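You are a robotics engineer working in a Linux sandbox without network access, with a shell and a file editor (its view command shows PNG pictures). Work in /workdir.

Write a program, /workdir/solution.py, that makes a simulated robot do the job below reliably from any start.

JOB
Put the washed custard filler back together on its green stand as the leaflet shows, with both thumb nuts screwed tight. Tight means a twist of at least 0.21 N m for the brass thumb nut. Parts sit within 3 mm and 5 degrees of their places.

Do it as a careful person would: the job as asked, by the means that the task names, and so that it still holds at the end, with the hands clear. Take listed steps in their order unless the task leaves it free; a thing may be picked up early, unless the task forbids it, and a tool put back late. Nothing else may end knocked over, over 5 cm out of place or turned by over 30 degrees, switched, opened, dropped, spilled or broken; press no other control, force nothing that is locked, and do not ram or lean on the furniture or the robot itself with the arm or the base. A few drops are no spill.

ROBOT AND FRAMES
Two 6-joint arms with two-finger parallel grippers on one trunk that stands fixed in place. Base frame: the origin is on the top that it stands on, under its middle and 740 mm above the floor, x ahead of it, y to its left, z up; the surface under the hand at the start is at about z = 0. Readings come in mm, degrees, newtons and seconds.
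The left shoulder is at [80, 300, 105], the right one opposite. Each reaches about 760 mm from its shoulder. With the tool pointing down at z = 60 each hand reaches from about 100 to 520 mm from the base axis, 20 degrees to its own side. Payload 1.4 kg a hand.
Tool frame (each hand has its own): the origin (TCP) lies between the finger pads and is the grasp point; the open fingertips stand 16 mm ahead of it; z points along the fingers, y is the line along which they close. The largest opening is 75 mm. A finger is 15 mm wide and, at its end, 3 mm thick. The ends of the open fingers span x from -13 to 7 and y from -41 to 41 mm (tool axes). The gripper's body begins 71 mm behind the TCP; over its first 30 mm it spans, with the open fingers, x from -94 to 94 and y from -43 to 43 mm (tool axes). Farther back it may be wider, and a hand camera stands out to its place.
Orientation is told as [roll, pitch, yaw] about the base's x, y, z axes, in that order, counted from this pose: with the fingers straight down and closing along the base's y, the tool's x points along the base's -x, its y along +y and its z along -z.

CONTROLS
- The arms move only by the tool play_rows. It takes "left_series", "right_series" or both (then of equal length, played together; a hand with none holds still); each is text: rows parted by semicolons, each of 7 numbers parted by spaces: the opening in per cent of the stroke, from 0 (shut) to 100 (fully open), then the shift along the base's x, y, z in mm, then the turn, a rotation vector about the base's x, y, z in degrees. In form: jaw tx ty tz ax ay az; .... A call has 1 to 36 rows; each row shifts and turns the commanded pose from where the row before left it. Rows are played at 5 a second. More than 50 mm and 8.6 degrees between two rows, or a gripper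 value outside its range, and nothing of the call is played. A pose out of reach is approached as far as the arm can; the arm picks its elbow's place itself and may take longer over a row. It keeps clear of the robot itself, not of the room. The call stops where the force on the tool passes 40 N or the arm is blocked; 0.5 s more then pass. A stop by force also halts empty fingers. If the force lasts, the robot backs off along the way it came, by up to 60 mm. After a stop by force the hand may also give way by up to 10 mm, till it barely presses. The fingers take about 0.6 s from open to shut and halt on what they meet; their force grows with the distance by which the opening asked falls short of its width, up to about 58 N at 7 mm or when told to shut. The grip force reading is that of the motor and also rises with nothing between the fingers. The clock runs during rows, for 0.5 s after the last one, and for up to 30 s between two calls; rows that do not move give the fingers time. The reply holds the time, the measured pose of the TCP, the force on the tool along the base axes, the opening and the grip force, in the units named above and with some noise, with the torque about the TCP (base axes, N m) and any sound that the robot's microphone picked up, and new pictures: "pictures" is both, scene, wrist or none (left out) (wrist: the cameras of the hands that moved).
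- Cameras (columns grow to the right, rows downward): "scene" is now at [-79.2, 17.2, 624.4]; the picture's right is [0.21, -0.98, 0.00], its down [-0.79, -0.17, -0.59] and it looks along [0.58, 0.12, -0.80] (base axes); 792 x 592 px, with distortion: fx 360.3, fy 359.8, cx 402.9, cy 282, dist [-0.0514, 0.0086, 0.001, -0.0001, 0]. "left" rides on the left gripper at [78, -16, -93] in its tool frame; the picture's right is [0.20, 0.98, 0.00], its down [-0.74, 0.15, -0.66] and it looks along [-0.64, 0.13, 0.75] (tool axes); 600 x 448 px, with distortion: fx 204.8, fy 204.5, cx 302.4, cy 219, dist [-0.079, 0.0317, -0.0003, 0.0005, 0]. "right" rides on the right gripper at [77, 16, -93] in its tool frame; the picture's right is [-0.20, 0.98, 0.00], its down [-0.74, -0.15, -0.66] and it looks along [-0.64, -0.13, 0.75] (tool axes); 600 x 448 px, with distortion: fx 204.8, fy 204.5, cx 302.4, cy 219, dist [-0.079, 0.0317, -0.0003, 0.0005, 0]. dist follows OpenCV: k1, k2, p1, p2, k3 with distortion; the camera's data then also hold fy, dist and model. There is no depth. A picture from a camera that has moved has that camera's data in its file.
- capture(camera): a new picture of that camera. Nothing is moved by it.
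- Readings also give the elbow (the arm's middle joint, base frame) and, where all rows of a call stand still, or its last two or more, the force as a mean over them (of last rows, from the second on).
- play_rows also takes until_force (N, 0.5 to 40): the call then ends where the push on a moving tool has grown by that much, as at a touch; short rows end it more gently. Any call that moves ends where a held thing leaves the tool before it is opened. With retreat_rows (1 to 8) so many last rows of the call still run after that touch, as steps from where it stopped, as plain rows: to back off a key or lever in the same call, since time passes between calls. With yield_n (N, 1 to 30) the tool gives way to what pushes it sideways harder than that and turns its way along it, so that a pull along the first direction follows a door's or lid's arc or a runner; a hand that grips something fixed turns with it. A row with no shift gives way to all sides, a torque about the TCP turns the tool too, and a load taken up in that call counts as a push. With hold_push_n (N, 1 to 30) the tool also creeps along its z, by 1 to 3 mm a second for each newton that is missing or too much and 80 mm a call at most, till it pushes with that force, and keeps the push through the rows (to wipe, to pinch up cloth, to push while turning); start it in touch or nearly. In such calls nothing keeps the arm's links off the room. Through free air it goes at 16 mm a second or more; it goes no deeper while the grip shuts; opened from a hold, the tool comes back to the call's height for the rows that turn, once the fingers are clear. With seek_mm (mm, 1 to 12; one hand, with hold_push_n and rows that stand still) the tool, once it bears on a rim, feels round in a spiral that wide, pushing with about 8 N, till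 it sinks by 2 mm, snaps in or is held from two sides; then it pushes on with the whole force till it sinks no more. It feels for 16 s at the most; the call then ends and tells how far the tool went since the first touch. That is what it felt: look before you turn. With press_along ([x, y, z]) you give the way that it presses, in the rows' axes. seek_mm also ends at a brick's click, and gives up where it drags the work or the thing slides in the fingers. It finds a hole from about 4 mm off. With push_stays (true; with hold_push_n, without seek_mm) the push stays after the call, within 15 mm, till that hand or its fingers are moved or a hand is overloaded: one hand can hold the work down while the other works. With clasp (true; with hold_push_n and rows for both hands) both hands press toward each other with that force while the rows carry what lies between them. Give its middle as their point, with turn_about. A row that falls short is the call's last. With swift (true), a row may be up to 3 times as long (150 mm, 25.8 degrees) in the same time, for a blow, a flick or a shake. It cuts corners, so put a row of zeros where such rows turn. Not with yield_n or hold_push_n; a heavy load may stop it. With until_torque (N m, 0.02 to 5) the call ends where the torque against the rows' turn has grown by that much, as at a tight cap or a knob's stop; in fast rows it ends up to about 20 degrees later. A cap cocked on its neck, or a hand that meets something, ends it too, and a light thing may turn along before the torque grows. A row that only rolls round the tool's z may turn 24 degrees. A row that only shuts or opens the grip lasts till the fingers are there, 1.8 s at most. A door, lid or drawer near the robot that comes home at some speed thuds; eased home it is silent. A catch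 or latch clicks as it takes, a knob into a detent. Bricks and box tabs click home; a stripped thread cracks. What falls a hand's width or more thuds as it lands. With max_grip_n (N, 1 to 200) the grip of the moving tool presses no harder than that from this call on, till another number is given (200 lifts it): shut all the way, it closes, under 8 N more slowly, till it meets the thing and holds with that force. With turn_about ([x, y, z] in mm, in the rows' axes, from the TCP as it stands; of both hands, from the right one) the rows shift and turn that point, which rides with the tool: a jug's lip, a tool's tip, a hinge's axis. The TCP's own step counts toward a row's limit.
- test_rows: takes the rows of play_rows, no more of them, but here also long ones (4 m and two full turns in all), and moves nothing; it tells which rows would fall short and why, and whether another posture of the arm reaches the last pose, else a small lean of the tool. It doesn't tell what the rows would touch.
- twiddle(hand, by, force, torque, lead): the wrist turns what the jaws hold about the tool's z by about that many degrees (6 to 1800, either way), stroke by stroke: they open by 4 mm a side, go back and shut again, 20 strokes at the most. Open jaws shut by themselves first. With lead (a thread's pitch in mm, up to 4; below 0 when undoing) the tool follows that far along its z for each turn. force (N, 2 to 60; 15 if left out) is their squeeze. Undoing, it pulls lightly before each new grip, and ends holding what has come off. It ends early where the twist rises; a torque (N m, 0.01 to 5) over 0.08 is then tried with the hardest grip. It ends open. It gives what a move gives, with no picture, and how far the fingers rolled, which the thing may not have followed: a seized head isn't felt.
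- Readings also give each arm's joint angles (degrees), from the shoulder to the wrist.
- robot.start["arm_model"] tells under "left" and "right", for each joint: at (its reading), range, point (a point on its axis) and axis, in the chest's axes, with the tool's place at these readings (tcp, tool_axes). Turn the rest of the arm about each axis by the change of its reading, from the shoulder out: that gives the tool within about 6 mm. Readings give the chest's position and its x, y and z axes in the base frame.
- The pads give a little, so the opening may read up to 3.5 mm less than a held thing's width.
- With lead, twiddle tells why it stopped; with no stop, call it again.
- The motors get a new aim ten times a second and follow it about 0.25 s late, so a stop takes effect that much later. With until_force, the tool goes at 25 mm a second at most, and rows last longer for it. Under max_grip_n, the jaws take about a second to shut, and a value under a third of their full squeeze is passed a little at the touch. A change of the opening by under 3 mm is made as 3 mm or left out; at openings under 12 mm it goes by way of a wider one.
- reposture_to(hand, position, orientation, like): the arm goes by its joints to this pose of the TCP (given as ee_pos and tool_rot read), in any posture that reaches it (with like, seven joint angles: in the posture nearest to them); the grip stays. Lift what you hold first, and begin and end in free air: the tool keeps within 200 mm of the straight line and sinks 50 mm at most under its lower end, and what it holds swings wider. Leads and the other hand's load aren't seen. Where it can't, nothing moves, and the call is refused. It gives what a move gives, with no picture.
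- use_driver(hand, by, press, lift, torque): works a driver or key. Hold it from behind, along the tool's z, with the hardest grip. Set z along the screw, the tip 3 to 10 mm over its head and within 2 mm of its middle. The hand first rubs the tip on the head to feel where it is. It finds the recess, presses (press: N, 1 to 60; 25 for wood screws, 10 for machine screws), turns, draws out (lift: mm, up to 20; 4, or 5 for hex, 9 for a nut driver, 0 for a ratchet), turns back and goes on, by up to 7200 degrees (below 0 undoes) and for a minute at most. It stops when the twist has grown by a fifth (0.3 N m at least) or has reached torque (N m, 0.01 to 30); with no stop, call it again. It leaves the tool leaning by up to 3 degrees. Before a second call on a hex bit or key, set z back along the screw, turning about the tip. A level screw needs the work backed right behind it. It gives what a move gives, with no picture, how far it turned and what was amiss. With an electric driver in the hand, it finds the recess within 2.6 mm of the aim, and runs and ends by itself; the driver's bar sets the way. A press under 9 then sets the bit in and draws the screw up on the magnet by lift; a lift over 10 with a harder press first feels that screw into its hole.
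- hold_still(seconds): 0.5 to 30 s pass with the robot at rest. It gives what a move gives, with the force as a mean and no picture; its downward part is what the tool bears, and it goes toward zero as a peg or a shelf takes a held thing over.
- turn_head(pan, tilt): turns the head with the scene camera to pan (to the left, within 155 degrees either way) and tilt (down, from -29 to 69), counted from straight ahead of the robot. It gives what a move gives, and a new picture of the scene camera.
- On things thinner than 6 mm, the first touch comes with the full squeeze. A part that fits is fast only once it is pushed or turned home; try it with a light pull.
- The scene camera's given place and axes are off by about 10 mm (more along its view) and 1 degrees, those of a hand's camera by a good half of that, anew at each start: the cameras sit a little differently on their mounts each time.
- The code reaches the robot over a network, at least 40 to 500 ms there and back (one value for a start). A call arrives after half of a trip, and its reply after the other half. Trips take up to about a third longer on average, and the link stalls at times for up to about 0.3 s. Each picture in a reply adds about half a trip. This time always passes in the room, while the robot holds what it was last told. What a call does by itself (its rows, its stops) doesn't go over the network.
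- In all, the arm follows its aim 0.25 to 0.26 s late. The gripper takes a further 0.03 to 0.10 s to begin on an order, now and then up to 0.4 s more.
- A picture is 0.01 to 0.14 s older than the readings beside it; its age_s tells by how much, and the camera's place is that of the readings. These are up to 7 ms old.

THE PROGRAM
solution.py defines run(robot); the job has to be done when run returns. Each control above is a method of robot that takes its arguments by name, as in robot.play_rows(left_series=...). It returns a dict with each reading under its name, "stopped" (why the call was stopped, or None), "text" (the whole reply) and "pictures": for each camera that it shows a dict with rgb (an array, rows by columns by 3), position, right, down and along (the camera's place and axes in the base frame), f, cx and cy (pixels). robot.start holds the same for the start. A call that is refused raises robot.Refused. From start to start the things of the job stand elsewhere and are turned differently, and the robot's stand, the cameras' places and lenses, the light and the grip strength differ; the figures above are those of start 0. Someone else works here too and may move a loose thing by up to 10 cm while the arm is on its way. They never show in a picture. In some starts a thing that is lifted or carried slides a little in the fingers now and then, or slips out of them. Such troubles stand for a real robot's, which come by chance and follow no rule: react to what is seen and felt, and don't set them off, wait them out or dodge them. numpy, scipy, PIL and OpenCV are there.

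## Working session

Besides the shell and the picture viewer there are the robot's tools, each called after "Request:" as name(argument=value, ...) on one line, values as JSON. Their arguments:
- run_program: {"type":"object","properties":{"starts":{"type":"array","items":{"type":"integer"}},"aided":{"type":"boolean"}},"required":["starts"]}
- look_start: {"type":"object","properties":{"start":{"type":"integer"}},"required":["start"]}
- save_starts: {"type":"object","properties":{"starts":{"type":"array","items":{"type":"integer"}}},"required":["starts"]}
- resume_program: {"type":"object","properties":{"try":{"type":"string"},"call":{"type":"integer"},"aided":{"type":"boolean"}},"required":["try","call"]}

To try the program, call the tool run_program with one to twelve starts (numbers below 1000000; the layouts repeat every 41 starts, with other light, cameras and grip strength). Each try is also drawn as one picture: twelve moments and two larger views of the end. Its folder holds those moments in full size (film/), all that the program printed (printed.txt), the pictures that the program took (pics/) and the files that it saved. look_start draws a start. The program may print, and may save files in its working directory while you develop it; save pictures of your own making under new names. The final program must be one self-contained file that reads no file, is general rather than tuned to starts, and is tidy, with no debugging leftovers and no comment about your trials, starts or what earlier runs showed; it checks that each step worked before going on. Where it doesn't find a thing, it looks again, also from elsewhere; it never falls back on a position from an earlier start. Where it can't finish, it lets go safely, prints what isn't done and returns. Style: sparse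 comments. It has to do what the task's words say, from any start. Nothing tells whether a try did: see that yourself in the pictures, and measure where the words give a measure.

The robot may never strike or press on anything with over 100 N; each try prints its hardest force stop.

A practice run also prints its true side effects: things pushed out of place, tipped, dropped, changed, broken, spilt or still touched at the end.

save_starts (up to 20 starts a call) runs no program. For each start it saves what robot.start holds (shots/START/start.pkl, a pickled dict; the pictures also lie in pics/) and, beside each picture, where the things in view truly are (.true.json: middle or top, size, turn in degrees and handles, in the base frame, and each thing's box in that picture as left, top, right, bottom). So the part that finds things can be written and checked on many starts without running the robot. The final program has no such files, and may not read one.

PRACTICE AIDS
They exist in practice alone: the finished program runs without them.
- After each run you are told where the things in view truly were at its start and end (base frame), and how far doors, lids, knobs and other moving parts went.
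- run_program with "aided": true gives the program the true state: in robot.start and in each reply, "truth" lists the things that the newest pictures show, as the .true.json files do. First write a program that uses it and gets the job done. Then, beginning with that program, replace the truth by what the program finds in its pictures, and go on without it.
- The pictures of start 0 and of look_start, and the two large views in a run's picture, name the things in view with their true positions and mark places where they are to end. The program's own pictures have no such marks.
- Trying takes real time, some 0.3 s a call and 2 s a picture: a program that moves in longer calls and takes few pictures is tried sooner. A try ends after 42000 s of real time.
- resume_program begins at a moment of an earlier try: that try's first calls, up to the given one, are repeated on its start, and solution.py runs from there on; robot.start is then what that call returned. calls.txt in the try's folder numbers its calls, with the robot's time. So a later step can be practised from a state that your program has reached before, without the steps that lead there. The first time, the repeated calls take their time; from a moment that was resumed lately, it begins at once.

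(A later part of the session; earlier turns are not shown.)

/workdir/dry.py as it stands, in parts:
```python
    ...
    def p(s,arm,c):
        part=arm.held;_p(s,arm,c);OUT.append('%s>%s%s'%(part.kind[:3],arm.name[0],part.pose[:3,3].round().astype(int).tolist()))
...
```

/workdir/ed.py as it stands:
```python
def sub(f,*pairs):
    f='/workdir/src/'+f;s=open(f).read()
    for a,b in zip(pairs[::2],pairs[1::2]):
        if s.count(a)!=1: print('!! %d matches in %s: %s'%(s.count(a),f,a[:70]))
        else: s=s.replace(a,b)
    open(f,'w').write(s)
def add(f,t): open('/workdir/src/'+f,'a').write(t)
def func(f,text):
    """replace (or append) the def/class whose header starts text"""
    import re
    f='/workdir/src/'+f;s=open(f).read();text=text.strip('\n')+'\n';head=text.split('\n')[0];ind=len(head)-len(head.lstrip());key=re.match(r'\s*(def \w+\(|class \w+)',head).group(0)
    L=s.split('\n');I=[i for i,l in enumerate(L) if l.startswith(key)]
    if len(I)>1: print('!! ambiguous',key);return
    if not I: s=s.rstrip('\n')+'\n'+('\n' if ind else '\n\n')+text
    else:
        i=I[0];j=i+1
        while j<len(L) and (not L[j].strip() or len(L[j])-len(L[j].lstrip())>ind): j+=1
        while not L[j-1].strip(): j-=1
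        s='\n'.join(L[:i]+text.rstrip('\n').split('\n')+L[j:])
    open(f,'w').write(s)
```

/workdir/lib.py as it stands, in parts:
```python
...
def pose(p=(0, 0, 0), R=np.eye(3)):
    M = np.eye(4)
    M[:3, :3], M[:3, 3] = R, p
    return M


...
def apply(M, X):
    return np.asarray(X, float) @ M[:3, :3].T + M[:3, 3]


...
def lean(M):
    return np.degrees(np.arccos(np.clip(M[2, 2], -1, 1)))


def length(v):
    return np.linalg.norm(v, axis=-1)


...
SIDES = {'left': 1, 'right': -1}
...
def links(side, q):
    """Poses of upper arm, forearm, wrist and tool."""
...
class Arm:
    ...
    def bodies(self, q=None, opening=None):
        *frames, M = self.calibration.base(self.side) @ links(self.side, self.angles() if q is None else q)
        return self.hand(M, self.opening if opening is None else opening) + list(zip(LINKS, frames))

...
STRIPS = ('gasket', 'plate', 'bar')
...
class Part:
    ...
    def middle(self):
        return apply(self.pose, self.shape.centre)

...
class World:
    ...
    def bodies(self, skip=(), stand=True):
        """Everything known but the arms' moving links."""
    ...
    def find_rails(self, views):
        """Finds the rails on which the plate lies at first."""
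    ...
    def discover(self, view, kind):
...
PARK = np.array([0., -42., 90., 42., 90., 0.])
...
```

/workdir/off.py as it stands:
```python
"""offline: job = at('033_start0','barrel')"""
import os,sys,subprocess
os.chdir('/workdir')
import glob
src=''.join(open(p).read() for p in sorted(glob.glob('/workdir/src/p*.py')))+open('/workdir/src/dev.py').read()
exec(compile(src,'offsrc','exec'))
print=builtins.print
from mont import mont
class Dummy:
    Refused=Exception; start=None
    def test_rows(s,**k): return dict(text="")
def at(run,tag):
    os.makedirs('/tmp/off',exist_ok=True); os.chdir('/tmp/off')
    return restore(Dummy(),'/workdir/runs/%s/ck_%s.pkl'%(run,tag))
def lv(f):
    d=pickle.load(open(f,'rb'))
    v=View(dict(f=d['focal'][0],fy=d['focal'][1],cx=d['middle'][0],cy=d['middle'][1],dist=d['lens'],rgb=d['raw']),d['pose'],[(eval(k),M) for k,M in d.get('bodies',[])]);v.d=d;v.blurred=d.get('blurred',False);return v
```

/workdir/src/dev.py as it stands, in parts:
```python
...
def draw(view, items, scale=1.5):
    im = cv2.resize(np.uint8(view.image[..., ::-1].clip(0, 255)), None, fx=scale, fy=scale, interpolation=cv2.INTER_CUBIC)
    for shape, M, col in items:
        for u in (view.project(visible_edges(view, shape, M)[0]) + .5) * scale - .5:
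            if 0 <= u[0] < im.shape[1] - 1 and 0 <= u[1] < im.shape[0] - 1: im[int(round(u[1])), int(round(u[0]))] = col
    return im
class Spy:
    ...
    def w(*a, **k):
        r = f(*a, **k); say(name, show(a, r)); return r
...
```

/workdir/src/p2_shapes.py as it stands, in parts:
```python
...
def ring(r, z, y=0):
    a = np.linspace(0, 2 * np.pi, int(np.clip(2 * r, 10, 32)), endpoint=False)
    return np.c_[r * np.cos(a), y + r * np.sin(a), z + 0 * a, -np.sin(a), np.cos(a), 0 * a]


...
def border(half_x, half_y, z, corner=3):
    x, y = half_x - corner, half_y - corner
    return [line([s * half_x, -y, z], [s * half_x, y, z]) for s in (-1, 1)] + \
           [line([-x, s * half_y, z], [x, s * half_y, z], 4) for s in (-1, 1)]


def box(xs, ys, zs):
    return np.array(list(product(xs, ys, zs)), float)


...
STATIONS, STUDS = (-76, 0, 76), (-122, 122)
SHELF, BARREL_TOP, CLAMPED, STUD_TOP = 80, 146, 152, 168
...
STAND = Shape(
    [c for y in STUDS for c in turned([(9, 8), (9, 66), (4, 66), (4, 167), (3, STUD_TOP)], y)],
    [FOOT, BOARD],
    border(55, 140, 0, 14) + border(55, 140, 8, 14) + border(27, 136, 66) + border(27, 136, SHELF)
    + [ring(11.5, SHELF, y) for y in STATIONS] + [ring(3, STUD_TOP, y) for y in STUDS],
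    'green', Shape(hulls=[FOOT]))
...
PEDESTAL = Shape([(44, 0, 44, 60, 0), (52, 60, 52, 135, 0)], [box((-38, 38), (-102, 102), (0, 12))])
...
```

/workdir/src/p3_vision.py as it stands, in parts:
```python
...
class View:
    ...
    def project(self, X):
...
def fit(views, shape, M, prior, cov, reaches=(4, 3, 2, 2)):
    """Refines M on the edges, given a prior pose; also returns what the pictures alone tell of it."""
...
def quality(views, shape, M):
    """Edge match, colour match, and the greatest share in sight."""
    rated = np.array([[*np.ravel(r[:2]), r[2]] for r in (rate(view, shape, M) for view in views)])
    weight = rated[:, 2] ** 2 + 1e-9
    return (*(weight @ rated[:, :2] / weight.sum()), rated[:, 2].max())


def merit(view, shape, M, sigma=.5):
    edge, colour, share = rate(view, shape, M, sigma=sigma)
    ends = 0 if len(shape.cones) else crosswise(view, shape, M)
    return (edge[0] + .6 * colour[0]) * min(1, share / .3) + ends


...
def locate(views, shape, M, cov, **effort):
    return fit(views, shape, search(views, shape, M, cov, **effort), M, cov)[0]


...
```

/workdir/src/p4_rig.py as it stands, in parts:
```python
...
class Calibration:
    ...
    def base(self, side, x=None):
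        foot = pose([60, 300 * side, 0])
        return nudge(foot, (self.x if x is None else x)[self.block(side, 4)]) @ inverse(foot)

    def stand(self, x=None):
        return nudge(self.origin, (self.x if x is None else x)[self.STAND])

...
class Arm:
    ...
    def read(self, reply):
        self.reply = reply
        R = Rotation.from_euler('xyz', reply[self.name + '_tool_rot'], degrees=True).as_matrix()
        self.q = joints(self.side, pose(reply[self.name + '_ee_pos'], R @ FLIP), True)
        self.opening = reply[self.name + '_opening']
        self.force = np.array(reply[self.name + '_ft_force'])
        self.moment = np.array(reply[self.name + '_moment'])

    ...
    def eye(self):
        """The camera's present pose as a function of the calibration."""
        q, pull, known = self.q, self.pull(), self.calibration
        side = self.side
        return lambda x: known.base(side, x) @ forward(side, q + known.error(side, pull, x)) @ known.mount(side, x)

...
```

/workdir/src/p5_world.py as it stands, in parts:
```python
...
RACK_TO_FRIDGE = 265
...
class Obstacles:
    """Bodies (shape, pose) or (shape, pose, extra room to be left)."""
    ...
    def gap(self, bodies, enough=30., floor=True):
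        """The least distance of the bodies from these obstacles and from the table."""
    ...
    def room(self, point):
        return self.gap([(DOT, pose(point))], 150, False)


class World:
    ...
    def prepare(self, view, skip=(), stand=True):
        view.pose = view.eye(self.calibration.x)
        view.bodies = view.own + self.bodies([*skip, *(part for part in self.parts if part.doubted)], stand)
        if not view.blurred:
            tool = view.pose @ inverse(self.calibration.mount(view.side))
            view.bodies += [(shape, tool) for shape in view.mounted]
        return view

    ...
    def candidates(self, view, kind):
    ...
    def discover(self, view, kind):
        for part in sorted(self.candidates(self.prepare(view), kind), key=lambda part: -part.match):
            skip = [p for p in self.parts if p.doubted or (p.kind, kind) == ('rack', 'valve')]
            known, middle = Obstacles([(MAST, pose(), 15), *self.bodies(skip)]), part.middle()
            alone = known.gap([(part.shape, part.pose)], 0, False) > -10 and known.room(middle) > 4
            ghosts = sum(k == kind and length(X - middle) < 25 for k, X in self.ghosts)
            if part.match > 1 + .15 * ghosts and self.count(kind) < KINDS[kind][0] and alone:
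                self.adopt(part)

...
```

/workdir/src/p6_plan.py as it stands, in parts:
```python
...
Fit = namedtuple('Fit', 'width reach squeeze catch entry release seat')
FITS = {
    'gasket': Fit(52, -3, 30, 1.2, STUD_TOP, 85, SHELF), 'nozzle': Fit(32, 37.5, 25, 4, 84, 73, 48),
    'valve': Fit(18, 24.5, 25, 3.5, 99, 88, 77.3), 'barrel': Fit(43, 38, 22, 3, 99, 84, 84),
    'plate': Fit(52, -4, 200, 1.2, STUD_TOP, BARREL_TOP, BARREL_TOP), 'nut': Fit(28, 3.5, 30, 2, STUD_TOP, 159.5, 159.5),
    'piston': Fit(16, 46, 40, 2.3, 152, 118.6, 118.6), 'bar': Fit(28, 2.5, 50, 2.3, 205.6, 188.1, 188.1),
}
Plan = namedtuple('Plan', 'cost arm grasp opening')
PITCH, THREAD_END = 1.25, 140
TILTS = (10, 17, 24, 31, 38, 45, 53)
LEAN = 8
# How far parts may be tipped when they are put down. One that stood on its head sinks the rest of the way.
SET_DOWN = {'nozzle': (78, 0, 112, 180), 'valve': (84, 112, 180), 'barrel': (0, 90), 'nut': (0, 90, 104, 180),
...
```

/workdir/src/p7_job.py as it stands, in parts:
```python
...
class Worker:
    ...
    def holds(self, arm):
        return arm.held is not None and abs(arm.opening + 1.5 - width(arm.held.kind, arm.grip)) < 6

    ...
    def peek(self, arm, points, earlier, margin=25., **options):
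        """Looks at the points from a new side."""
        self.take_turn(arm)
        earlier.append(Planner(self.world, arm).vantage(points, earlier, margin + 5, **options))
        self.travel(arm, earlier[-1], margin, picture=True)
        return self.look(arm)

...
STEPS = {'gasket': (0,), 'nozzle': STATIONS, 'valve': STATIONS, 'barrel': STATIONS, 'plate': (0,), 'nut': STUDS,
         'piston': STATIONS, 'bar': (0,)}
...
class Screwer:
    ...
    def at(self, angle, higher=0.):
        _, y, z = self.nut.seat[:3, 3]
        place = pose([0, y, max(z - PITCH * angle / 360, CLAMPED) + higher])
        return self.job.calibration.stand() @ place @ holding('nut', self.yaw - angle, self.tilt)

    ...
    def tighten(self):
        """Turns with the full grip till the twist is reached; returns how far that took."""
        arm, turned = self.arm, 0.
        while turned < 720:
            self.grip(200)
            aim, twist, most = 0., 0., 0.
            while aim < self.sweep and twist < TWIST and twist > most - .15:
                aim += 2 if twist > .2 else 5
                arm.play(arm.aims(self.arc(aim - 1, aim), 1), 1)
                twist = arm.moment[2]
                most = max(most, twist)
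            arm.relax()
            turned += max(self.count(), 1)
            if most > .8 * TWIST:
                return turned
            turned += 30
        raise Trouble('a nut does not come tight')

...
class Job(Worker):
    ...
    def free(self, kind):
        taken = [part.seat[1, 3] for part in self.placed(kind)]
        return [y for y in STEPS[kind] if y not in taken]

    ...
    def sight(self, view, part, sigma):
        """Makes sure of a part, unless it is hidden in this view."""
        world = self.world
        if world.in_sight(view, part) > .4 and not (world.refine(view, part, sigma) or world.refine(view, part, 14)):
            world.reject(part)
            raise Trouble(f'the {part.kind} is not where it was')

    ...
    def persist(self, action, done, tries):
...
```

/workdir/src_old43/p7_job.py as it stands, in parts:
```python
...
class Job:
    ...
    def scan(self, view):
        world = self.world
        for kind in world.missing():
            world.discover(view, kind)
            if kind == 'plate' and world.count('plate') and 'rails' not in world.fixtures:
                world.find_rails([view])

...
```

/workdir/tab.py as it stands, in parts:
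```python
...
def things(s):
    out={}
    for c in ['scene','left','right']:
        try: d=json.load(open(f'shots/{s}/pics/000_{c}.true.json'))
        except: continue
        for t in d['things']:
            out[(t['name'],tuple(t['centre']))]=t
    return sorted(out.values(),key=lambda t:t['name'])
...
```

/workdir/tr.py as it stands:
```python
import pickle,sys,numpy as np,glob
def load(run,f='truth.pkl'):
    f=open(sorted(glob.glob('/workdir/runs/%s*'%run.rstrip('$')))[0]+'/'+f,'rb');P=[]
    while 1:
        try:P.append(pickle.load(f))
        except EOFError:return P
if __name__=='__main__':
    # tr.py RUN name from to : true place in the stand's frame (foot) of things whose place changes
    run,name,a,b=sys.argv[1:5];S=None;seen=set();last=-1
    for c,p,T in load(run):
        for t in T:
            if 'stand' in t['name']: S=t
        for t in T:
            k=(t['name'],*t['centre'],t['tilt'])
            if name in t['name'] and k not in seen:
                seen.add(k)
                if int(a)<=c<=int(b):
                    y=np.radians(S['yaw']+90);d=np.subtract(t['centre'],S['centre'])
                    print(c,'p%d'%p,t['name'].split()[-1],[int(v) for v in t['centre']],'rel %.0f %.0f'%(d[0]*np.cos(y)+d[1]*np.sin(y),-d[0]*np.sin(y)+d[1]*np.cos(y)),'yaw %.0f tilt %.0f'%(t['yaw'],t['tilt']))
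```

```bash
cd /workdir; cat > /tmp/e.py <<'E'
from ed import *
sub('p7_job.py',"aim += 2 if twist > .2 else 5","aim += 2 if twist > .2 or aim < 6 else 5")
E
./py /tmp/e.py; cat > /tmp/a.py <<'E'
from off import *
from tr import load
for d in sorted(glob.glob('runs/055*')+glob.glob('runs/06[12]*'))[int(sys.argv[1])::2]:
    job=at(d[5:],'ready');w=job.world;old={p.kind:p for p in w.parts if p.kind in (*STRIPS,'rack')}
    vs=[lv(f) for f in sorted(glob.glob('/workdir/'+d+'/v/0[01]*scan.pkl'))];v=[v for v in vs if v.blurred and v.d['call']<=job.robot.calls][:2][-1]
    P=v.pose;v.eye=lambda x:P;v.own=[b for a in job.arms for b in a.bodies(PARK)];w.parts=[];w.fixtures.pop('rails',None)
    for k in ('gasket','plate','rack','bar'):
        w.discover(v,k)
        if k=='plate': w.find_rails([v])
    T={t['name'].split()[-1]:np.array(t['centre']) for t in v.d['truth']};new={p.kind:p for p in w.parts}
    e=lambda D,k: None if k not in D else round(float(length(D[k].middle()-T.get(k,old[k].middle() if k in old else 0))))
    print(d[5:],*['%s %s>%s'%(k,e(old,k),e(new,k)) for k in ('gasket','plate','rack','bar')],round(w.bound))
E
(./py /tmp/a.py 0 > /tmp/a.txt 2>&1 & ./py /tmp/a.py 1 > /tmp/b.txt 2>&1; wait); sort /tmp/a.txt /tmp/b.txt
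```

```text
055_start1 gasket 7>6 plate 6>6 rack 0>1 bar 7>7 470
055_start10 gasket 6>7 plate 6>7 rack 0>3 bar 6>6 760
055_start11 gasket 2>4 plate 2>3 rack 0>1 bar 5>6 470
055_start13 gasket 5>6 plate 2>2 rack 0>2 bar 17>16 542
055_start14 gasket 2>4 plate 3>3 rack 0>2 bar 11>12 601
055_start2 gasket 5>5 plate 4>4 rack 0>0 bar 5>6 630
055_start23 gasket 5>2 plate 1>2 rack 0>0 bar 8>8 465
055_start24 gasket 2>3 plate 3>2 rack 0>1 bar 20>17 557
055_start27 gasket 3>2 plate 1>1 rack 0>0 bar 6>8 708
055_start36 gasket 5>5 plate 4>5 rack 0>1 bar 5>5 664
055_start9 gasket 2>4 plate 2>3 rack 0>0 bar 6>7 470
061_start12 gasket 3>4 plate 5>5 rack 0>3 bar 9>12 661
061_start15 gasket 8>7 plate 6>6 rack 0>0 bar 6>7 566
061_start16 gasket 3>3 plate 4>3 rack 0>1 bar 4>3 654
061_start18 gasket 4>4 plate 5>4 rack 0>2 bar 4>5 619
061_start20 gasket 5>4 plate 4>4 rack 0>0 bar 5>6 488
061_start21 gasket 6>4 plate 5>5 rack 0>1 bar 7>6 541
061_start25 gasket 7>6 plate 8>7 rack 0>2 bar 9>None 734
061_start3 gasket 7>7 plate 7>7 rack 0>0 bar 9>10 542
061_start4 gasket 3>2 plate 2>1 rack 0>1 bar 12>10 464
061_start7 gasket 1>1 plate 2>1 rack 0>1 bar 1>1 760
062_start130 gasket 3>2 plate 4>2 rack 0>3 bar 3>3 757
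062_start149 gasket 2>3 plate 3>3 rack 0>0 bar 3>2 470
062_start151 gasket 3>3 plate 4>3 rack 0>1 bar 4>4 717
062_start152 gasket 3>5 plate 3>3 rack 0>1 bar 7>4 546
062_start153 gasket 4>1 plate 1>1 rack 0>1 bar 1>1 565
062_start154 gasket 9>9 plate 9>9 rack 0>0 bar 12>10 470
062_start155 gasket 8>8 plate 8>8 rack 0>1 bar 22>23 459
062_start156 gasket 3>5 plate 3>6 rack 0>3 bar 3>3 500
062_start157 gasket 3>3 plate 4>3 rack 0>0 bar 8>8 671
062_start158 gasket 3>3 plate 3>3 rack 0>0 bar 19>25 656
```

```bash
cd /workdir; cat > /tmp/e.py <<'E'
from ed import *
func('p5_world.py','''
    def keep_bound(self):
        """The arms stay within a hand's width of where things are known to lie, and off the fridge."""
        edge = max(apply(part.pose, part.shape.corners)[:, 1].max() for part in self.parts)
        fridge = [part.middle()[1] + RACK_TO_FRIDGE for part in self.parts if part.kind == 'rack']
        self.bound = max(self.bound, min([edge + 55, *fridge]))
''')
E
./py /tmp/e.py; cat > /tmp/a.py <<'E'
from off import *
ims=[]
for d in ['runs/061_start25','runs/062_start158','runs/062_start155','runs/055_start24']:
    job=at(d[5:],'ready');w=job.world
    vs=[lv(f) for f in sorted(glob.glob('/workdir/'+d+'/v/0[01]*scan.pkl'))];v=[v for v in vs if v.blurred and v.d['call']<=job.robot.calls][:2][-1]
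    P=v.pose;v.eye=lambda x:P;v.own=[b for a in job.arms for b in a.bodies(PARK)];w.parts=[p for p in w.parts if p.kind in('gasket','plate','rack')]
    t=[t for t in v.d['truth'] if t['name'].endswith('bar')][0];print(d,t['centre'],t['tilt'])
    for i in range(4):
        C=w.candidates(w.prepare(v),'bar');print([(p.middle().round().tolist(),round(float(p.match),2),np.round(quality([v],p.shape,p.pose),2).tolist()) for p in C[:1]])
    im=draw(v,[(C[0].shape,C[0].pose,(0,255,255))],4);u=(v.project(np.array([t['centre']]))[0]*4).astype(int);ims.append(im[u[1]-200:u[1]+200,u[0]-250:u[0]+250])
cv2.imwrite('/tmp/m.png',np.vstack([np.hstack(ims[:2]),np.hstack(ims[2:])]))
E
./py /tmp/a.py
```

```text
runs/061_start25 [483.0, -61.0, 25.0] 0
[([488.0, -55.0, 17.0], 1.74, [0.87, 0.81, 1.0])]
[([487.0, -55.0, 17.0], 1.74, [0.87, 0.81, 1.0])]
[([487.0, -55.0, 18.0], 1.74, [0.87, 0.81, 1.0])]
[([486.0, -55.0, 18.0], 1.73, [0.86, 0.81, 1.0])]
runs/062_start158 [468.0, -288.0, 22.0] 7
[([480.0, -291.0, 10.0], 1.76, [0.88, 0.72, 0.97])]
[([480.0, -291.0, 10.0], 1.76, [0.88, 0.72, 0.97])]
[([481.0, -292.0, 8.0], 1.76, [0.88, 0.73, 0.97])]
[([478.0, -291.0, 11.0], 1.76, [0.88, 0.72, 0.97])]
runs/062_start155 [485.0, -383.0, 25.0] 0
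[([490.0, -397.0, 14.0], 1.72, [0.86, 0.7, 0.89])]
[([492.0, -398.0, 12.0], 1.74, [0.87, 0.7, 0.88])]
[([490.0, -397.0, 14.0], 1.72, [0.86, 0.7, 0.89])]
[([491.0, -398.0, 13.0], 1.74, [0.87, 0.7, 0.88])]
runs/055_start24 [475.0, -310.0, 25.0] 0
[([486.0, -316.0, 12.0], 1.72, [0.86, 0.75, 1.0])]
[([484.0, -314.0, 15.0], 1.71, [0.86, 0.75, 1.0])]
[([487.0, -317.0, 11.0], 1.71, [0.86, 0.75, 1.0])]
[([486.0, -316.0, 13.0], 1.71, [0.86, 0.75, 1.0])]
```

```bash
cd /workdir; cat > /tmp/e.py <<'E'
from ed import *
sub('p5_world.py','''            alone = known.gap([(part.shape, part.pose)], 0, False) > -10 and known.room(middle) > 4
''','''            plain = kind in STRIPS and part.match > 1.5
            alone = known.gap([(part.shape, part.pose)], 0, False) > -10 and (plain or known.room(middle) > 4)
''')
E
./py /tmp/e.py; grep -nE '^.{121,}$' src/p*.py; sed -n 1,94p src/p2*.py; sed -n '1,/^def visible_edges/p' src/p3*.py
```

```text
src/p2_shapes.py:111:    edges = [edge for z in (0, height) for edge in border(half_x, half_y, z, corner) + [ring(r, z, y) for r, y in holes]]
src/p4_rig.py:240:        heights = [sum(apply(M, X)[2] for M, X in zip(links(self.side, q + .01 * e), self.CENTRES)) for e in np.eye(7, 6)]
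src/p5_world.py:20:UNUSUAL = {'nozzle': 1, 'valve': .65, 'barrel': .85, 'piston': .9, 'nut': .95, 'bar': .95, 'gasket': .98, 'plate': .93, 'rack': .5}
src/p5_world.py:121:        return [*((PEDESTAL, self.calibration.base(side) @ pose([60, 300 * side, 0])) for side in SIDES.values()), *self.fixtures.values(),
src/p5_world.py:330:            if merit(view, part.shape, other) > merit(view, part.shape, M) + (-.1 if part.strayed and sigma > 8 else .05):
src/p5_world.py:388:            for M in fit([view], shape, start, start, cov)[0], locate([view], shape, start, 2 * cov, count=150, rounds=3):
src/p6_plan.py:12:    'plate': Fit(52, -4, 200, 1.2, STUD_TOP, BARREL_TOP, BARREL_TOP), 'nut': Fit(28, 3.5, 30, 2, STUD_TOP, 159.5, 159.5),
src/p6_plan.py:71:        self.for_upper = Obstacles([body for body in bodies if body[0].high[2] > PEDESTAL.high[2] or body[1][2, 3] > 60])
src/p6_plan.py:224:                holds.append((askew + abs(roll) / 2 + abs(tilt) / 4 + 3 * length(off) + abs(along) * shape.radius / 4, [M]))
src/p6_plan.py:309:            if (part.arm or kind in STRIPS or abs(tilt - lean(part.pose)) < 85) and things.gap([(shape, M)], 21, False) > 20:
src/p7_job.py:141:        points = apply(self.calibration.stand(), [*box((-55, 55), (-140, 0, 140), [8]), *box([0], STUDS, (SHELF, STUD_TOP))])
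src/p7_job.py:317:        self.sight(self.peek(arm, apply(part.pose, part.shape.corners), [], 15, distances=(130, 230), of=part), part, 12)
src/p7_job.py:729:        self.persist(advance, lambda: not self.free(kind) and (self.clamped or kind != 'nut'), 16 + 3 * len(STEPS[kind]))


# ---------------------------------------------------------------- shapes

def ring(r, z, y=0):
    a = np.linspace(0, 2 * np.pi, int(np.clip(2 * r, 10, 32)), endpoint=False)
    return np.c_[r * np.cos(a), y + r * np.sin(a), z + 0 * a, -np.sin(a), np.cos(a), 0 * a]


def line(a, b, step=7):
    a, d = np.array(a, float), np.subtract(b, a)
    n = int(np.clip(length(d) / step, 1, 40))
    return np.c_[a + np.outer((np.arange(n) + .5) / n, d), np.tile(d / length(d), (n, 1))]


def border(half_x, half_y, z, corner=3):
    x, y = half_x - corner, half_y - corner
    return [line([s * half_x, -y, z], [s * half_x, y, z]) for s in (-1, 1)] + \
           [line([-x, s * half_y, z], [x, s * half_y, z], 4) for s in (-1, 1)]


def box(xs, ys, zs):
    return np.array(list(product(xs, ys, zs)), float)


def turned(profile, y=0):
    return [(*a, *b, y) for a, b in zip(profile, profile[1:]) if b[1] > a[1]]


def skin(corners, step):
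    """Points spread over the convex hull of the corners."""
    points = []
    for a, b, c in corners[ConvexHull(corners).simplices]:
        n = int(length(np.array([a - b, b - c, c - a])).max() / step * 2) + 1
        i, j = np.triu_indices(n + 1)
        points.append(a + np.outer(i, b - a) / n + np.outer(n - j, c - a) / n)
    points = np.vstack(points)
    first = np.unique(np.round(points / step), axis=0, return_index=True)[1]
    return np.vstack([corners, points[first]])


class Shape:
    """Upright cones (r0, z0, r1, z1, y) and convex hulls, with the edges that a camera sees
    and the marks that it sees only on a face turned to it."""

    def __init__(self, cones=(), hulls=(), edges=(), colour=None, painted=None, marks=(), clear=False, step=8):
        self.cones = np.array(cones, float).reshape(-1, 5)
        self.planes = [np.unique(ConvexHull(h).equations.round(6), axis=0) for h in hulls]
        self.edges, self.marks = (np.vstack([np.zeros((0, 6)), *curves]) for curves in (edges, marks))
        self.colour, self.painted, self.clear = colour, painted or self, clear
        rims = [np.vstack([ring(r0, z0, y), ring(r1, z1, y)])[:, :3] for r0, z0, r1, z1, y in cones]
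        self.pieces, self.step = [*rims, *hulls], step
        self.corners = np.vstack(self.pieces)
        self.low, self.high = self.corners.min(0), self.corners.max(0)
        self.centre, self.radius = (self.low + self.high) / 2, length(self.high - self.low) / 2
        self.probes = RNG.uniform(self.low - 9, self.high + 9, (260, 3))

    @lru_cache(maxsize=None)
    def surface(self):
        return np.vstack([skin(piece, self.step) for piece in self.pieces])

    def gap(self, X):
        gaps = [(X @ p[:, :3].T + p[:, 3]).max(1) for p in self.planes]
        for r0, z0, r1, z1, y in self.cones:
            out = np.hypot(X[:, 0], X[:, 1] - y) - np.interp(X[:, 2], (z0, z1), (r0, r1))
            over = np.maximum(z0 - X[:, 2], X[:, 2] - z1)
            gaps.append(np.where((out > 0) & (over > 0), np.hypot(out, over), np.maximum(out, over)))
        return np.min(gaps, 0)

    def hides(self, X, eye, margin=-.15):
        D = eye - X + 1e-7
        hit = np.zeros(len(X), bool)
        for p in self.planes:
            rate = D @ p[:, :3].T
            t = (margin - X @ p[:, :3].T - p[:, 3]) / rate
            hit |= np.where(rate < 0, t, 0).max(1).clip(0) < np.where(rate > 0, t, 1).min(1).clip(None, 1)
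        if len(self.cones):
            r0, z0, r1, z1, y = self.cones.T[:, :, None]
            ends = (z0 - margin - X[:, 2]) / D[:, 2], (z1 + margin - X[:, 2]) / D[:, 2]
            near, far = np.minimum(*ends).clip(0), np.maximum(*ends).clip(None, 1)
            slope, x, y = (r1 - r0) / (z1 - z0), X[:, 0], X[:, 1] - y
            r, dr = r0 + margin + slope * (X[:, 2] - z0), slope * D[:, 2]
            a, b = D[:, 0] ** 2 + D[:, 1] ** 2 - dr ** 2, x * D[:, 0] + y * D[:, 1] - r * dr
            t = np.array([near, far, np.clip(-b / a.clip(1e-9), near, far)])
            hit |= ((near < far) & (((a * t + 2 * b) * t).min(0) + x * x + y * y < r * r)).any(0)
        return hit

    def outline(self, eye):
        """Points and directions of the edges and silhouettes that can be seen from eye."""
        rays = eye - self.marks[:, :3]
        curves = [self.edges, self.marks[abs(rays[:, 2]) > .35 * length(rays)]]
        for r0, z0, r1, z1, y in self.cones:
            e = eye - [0, y, 0]
            c = (r0 + (r1 - r0) * (e[2] - z0) / (z1 - z0)) / np.hypot(*e[:2])


# ---------------------------------------------------------------- vision

# log red/green, log blue/green and log brightness against the table: middle, then half width.
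COLOURS = {
    'green': ((-.47, -.15, -1.15), (.26, .17, .8)), 'blue': ((-.6, .58, -.7), (.35, .33, .8)),
    'red': ((1.15, -.25, -1.5), (.6, .35, 1.)), 'walnut': ((.43, -.42, -1.1), (.15, .2, .6)),
    'beech': ((.26, -.39, -.55), (.11, .15, .55)), 'brass': ((.38, -.85, -1.15), (.28, .4, .85)),
    'amber': ((.2, -.48, -.45), (.15, .38, .55)), 'steel': ((.05, -.11, -.55), (.07, .075, .45)),
    'black': ((0, 0, -2.3), (.25, .25, 1.05)),
}


def blur(image, sigma):
    return cv2.GaussianBlur(image, (0, 0), sigma)


def sample(image, u):
    u = u.astype(np.float32)
    return cv2.remap(image, u[..., 0], u[..., 1], cv2.INTER_LINEAR, borderMode=cv2.BORDER_REPLICATE)


class View:
    """A picture, the camera's pose, and the bodies (shape, pose) that may hide things in it."""

    def __init__(self, picture, M, bodies=()):
        self.pose, self.bodies = M, list(bodies)
        self.focal = np.array([picture['f'], picture['fy']])
        self.middle = np.array([picture['cx'], picture['cy']])
        self.lens = np.array(picture['dist'], float)
        self.image = blur(np.asarray(picture['rgb'])[..., :3].astype(np.float32), .6)
        self.maps, self.blurred = {}, False

    def project(self, X):
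        c = apply(inverse(self.pose), X)
        p = c[..., :2] / c[..., 2:].clip(1e-3)
        x, y = p[..., 0], p[..., 1]
        r = np.minimum(x * x + y * y, 5)
        k1, k2, p1, p2, k3 = self.lens
        g = 1 + r * (k1 + r * (k2 + r * k3))
        bent = x * g + 2 * p1 * x * y + p2 * (r + 2 * x * x), y * g + p1 * (r + 2 * y * y) + 2 * p2 * x * y
        return np.stack(bent, -1) * self.focal + self.middle

    def frames(self, X, border=5):
        u = self.project(X)
        return ((u > border) & (u < np.array(self.image.shape[1::-1]) - 1 - border)).all(-1)

    def shows(self, X, bodies=None):
        ok, eye, bodies = self.frames(X), self.pose[:3, 3], bodies or self.bodies
        centres = np.reshape([apply(M, shape.centre) - eye for shape, M in bodies], (-1, 3))
        along = ((X - eye) @ centres.T / length(X - eye)[:, None]).clip(0)
        near = length(centres) ** 2 - along ** 2 < np.square([shape.radius + 1 for shape, _ in bodies])
        for (shape, M), passing in zip(bodies, near.T):
            passing = passing & ok
            if passing.any():
                local = inverse(M)
                ok[passing] = ~shape.hides(apply(local, X[passing]), apply(local, eye), .6)
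        return ok

    def normals(self, X, D):
        u = self.project(X)
        t = self.project(X + .05 * D) - u
        return u, t[:, ::-1] * [1, -1] / (length(t)[:, None] + 1e-9)

    def cached(self, key, make):
        if key not in self.maps:
            self.maps[key] = make()
        return self.maps[key]

    def tones(self):
        L = np.log(self.image + 6)
        some = L[::4, ::4].reshape(-1, 3)
        bright = some[(np.ptp(some, axis=1) < .25) & (some[:, 1] >= np.percentile(some[:, 1], 60))]
        L -= np.median(bright if len(bright) > 50 else some, 0)
        return np.dstack([L[..., 0] - L[..., 1], L[..., 2] - L[..., 1], L[..., 1]])

    def likeness(self, colour):
        tones = self.cached('tones', self.tones)
        if colour == 'pale':
            return np.float32((length(blur(tones, 1)[..., :2]) < .13) & (tones[..., 2] > -1.1))
        if colour == 'white':
            pale, size = self.likeness('pale'), (41, 41) if self.blurred else (151, 151)
            around = cv2.blur(pale * tones[..., 2], size) / (cv2.blur(pale, size) + 1e-3)
            return np.float32(pale * ((tones[..., 2] - around) / .15).clip(0, 1))
        middle, width = np.float32(COLOURS[colour])
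        return 1 / (1 + np.square((tones - middle) / width).sum(2) ** 3)

    def relief(self):
        """Sharp shading within white areas, which the table's soft veins lack."""
        L = blur(self.cached('tones', self.tones)[..., 2], .8)
        steep = (cv2.Sobel(L, -1, 1, 0) ** 2 + cv2.Sobel(L, -1, 0, 1) ** 2) / .2 ** 2
        return blur(np.float32(cv2.erode(self.likeness('pale'), np.ones((5, 5))) * steep / (steep + 1)), 1.5)

    def tint(self, colour, sigma):
        return self.cached((colour, sigma), lambda: blur(self.cached(colour, lambda: self.likeness(colour)), sigma))

    def directions(self):
        """Edge direction as a doubled angle, of length near 1 on a clear edge."""
        L = np.log(self.image + 25)
        gx, gy = cv2.Sobel(L, -1, 1, 0) / 8, cv2.Sobel(L, -1, 0, 1) / 8
        xx, yy, xy = (gx * gx).sum(2), (gy * gy).sum(2), (gx * gy).sum(2)
        return np.dstack([xx - yy, 2 * xy]) / (xx + yy + .02 ** 2)[..., None]

    def grain(self, sigma):
        return self.cached(sigma, lambda: blur(self.cached('directions', self.directions), sigma))

    def nearest_edges(self, u, n, reach):
        """Signed distance along n to the edge nearest each pixel u, and a weight for it."""
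        t = np.arange(-reach - 1, reach + 1.01, .5)
        across = u[:, None] + t[:, None] * n[:, None]
        along = (n[:, ::-1] * [1, -1])[:, None]
        profile = sum(sample(self.image, across + k * along) for k in (-1, 0, 1)) / 3
        slope = length(profile[:, 2:] - profile[:, :-2])
        a, b, c = slope[:, :-2], slope[:, 1:-1], slope[:, 2:]
        at = t[2:-2] + .25 * (a - c) / np.minimum(a - 2 * b + c, -1e-6)
        weight = ((b >= a) & (b > c)) * b * b / (b * b + 60)
        best = np.arange(len(u)), (weight * np.exp(-(t[2:-2] / reach) ** 2)).argmax(1)
        return np.where(weight[best] > 0, at[best], 0), weight[best]


def doubled(n):
    return np.c_[n[:, 0] ** 2 - n[:, 1] ** 2, 2 * n[:, 0] * n[:, 1]]


def visible_edges(view, shape, M):
```

```bash
cd /workdir; cat > /tmp/e.py <<'E'
from ed import *
sub('p2_shapes.py','''    edges = [edge for z in (0, height) for edge in border(half_x, half_y, z, corner) + [ring(r, z, y) for r, y in holes]]
''','''    edges = [edge for z in (0, height) for edge in border(half_x, half_y, z, corner)]
    edges += [ring(r, z, y) for z in (0, height) for r, y in holes]
''')
sub('p4_rig.py','''        heights = [sum(apply(M, X)[2] for M, X in zip(links(self.side, q + .01 * e), self.CENTRES)) for e in np.eye(7, 6)]
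''','''        heights = [sum(map(apply, links(self.side, q + .01 * e), self.CENTRES))[2] for e in np.eye(7, 6)]
''')
sub('p5_world.py',"'bar': .95, 'gasket': .98, 'plate'","'bar': .95, 'gasket': .98,\n           'plate'",
'''        return [*((PEDESTAL, self.calibration.base(side) @ pose([60, 300 * side, 0])) for side in SIDES.values()), *self.fixtures.values(),
                *[(STAND, M)] * (stand and self.has_stand), *((p.shape, p.pose) for p in self.parts if p not in skip)]
''','''        feet = [(PEDESTAL, self.calibration.base(side) @ pose([60, 300 * side, 0])) for side in SIDES.values()]
        parts = [(part.shape, part.pose) for part in self.parts if part not in skip]
        return [*feet, *self.fixtures.values(), *[(STAND, M)] * (stand and self.has_stand), *parts]
''',
'''            if merit(view, part.shape, other) > merit(view, part.shape, M) + (-.1 if part.strayed and sigma > 8 else .05):
''','''            lead = -.1 if part.strayed and sigma > 8 else .05
            if merit(view, part.shape, other) > merit(view, part.shape, M) + lead:
''',
'''            for M in fit([view], shape, start, start, cov)[0], locate([view], shape, start, 2 * cov, count=150, rounds=3):
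''','''            near = fit([view], shape, start, start, cov)[0]
            for M in near, locate([view], shape, start, 2 * cov, count=150, rounds=3):
''')
s=open('/workdir/src/p6_plan.py').read();a=s.index('FITS = {');b=s.index('Plan = namedtuple')
sub('p6_plan.py',s[a:b],'''FITS = {
    'gasket': Fit(52, -3, 30, 1.2, STUD_TOP, 85, SHELF),
    'nozzle': Fit(32, 37.5, 25, 4, 84, 73, 48),
    'valve': Fit(18, 24.5, 25, 3.5, 99, 88, 77.3),
    'barrel': Fit(43, 38, 22, 3, 99, 84, 84),
    'plate': Fit(52, -4, 200, 1.2, STUD_TOP, BARREL_TOP, BARREL_TOP),
    'nut': Fit(28, 3.5, 30, 2, STUD_TOP, 159.5, 159.5),
    'piston': Fit(16, 46, 40, 2.3, 152, 118.6, 118.6),
    'bar': Fit(28, 2.5, 50, 2.3, 205.6, 188.1, 188.1),
}
''',
'''        self.for_upper = Obstacles([body for body in bodies if body[0].high[2] > PEDESTAL.high[2] or body[1][2, 3] > 60])
''','''        tall = [body for body in bodies if body[0].high[2] > PEDESTAL.high[2] or body[1][2, 3] > 60]
        self.for_upper = Obstacles(tall)
''',
'''                holds.append((askew + abs(roll) / 2 + abs(tilt) / 4 + 3 * length(off) + abs(along) * shape.radius / 4, [M]))
''','''                cost = askew + abs(roll) / 2 + abs(tilt) / 4 + 3 * length(off) + abs(along) * shape.radius / 4
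                holds.append((cost, [M]))
''',
'''            if (part.arm or kind in STRIPS or abs(tilt - lean(part.pose)) < 85) and things.gap([(shape, M)], 21, False) > 20:
''','''            in_one_turn = part.arm or kind in STRIPS or abs(tilt - lean(part.pose)) < 85
            if in_one_turn and things.gap([(shape, M)], 21, False) > 20:
''')
sub('p7_job.py','''        points = apply(self.calibration.stand(), [*box((-55, 55), (-140, 0, 140), [8]), *box([0], STUDS, (SHELF, STUD_TOP))])
        views = []
''','''        corners = [*box((-55, 55), (-140, 0, 140), [8]), *box([0], STUDS, (SHELF, STUD_TOP))]
        points, views = apply(self.calibration.stand(), corners), []
''',
'''        self.sight(self.peek(arm, apply(part.pose, part.shape.corners), [], 15, distances=(130, 230), of=part), part, 12)
''','''        view = self.peek(arm, apply(part.pose, part.shape.corners), [], 15, distances=(130, 230), of=part)
        self.sight(view, part, 12)
''',
'''        self.persist(advance, lambda: not self.free(kind) and (self.clamped or kind != 'nut'), 16 + 3 * len(STEPS[kind]))
''','''        def done():
            return not self.free(kind) and (self.clamped or kind != 'nut')

        self.persist(advance, done, 16 + 3 * len(STEPS[kind]))
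''')
E
./py /tmp/e.py && python build.py dev.py x0.py && python lint.py && python dry.py 38 && ./py /tmp/a.py | head -3
```

```text
unused globals set()
attrs never set ['cost', 'simplices', 'width', 'OPEN', 'start', 'SLACK', 'search', 'STIFFNESS', 'Refused', 'turn_head', 'DRIFT', 'STAND', 'entry', 'play_rows', 'test_rows', 'SAG', 'FRICTION', 'catch', 'equations', 'CENTRES', 'SCENE', 'groups']
attrs never read ['force']
long lines 0
38 c1 pla:R q56(38/-12) bar>r[305,-210,16] 15s
runs/061_start25 [483.0, -61.0, 25.0] 0
[([488.0, -55.0, 17.0], 1.74, [0.87, 0.81, 1.0])]
[([487.0, -55.0, 17.0], 1.74, [0.87, 0.81, 1.0])]
```

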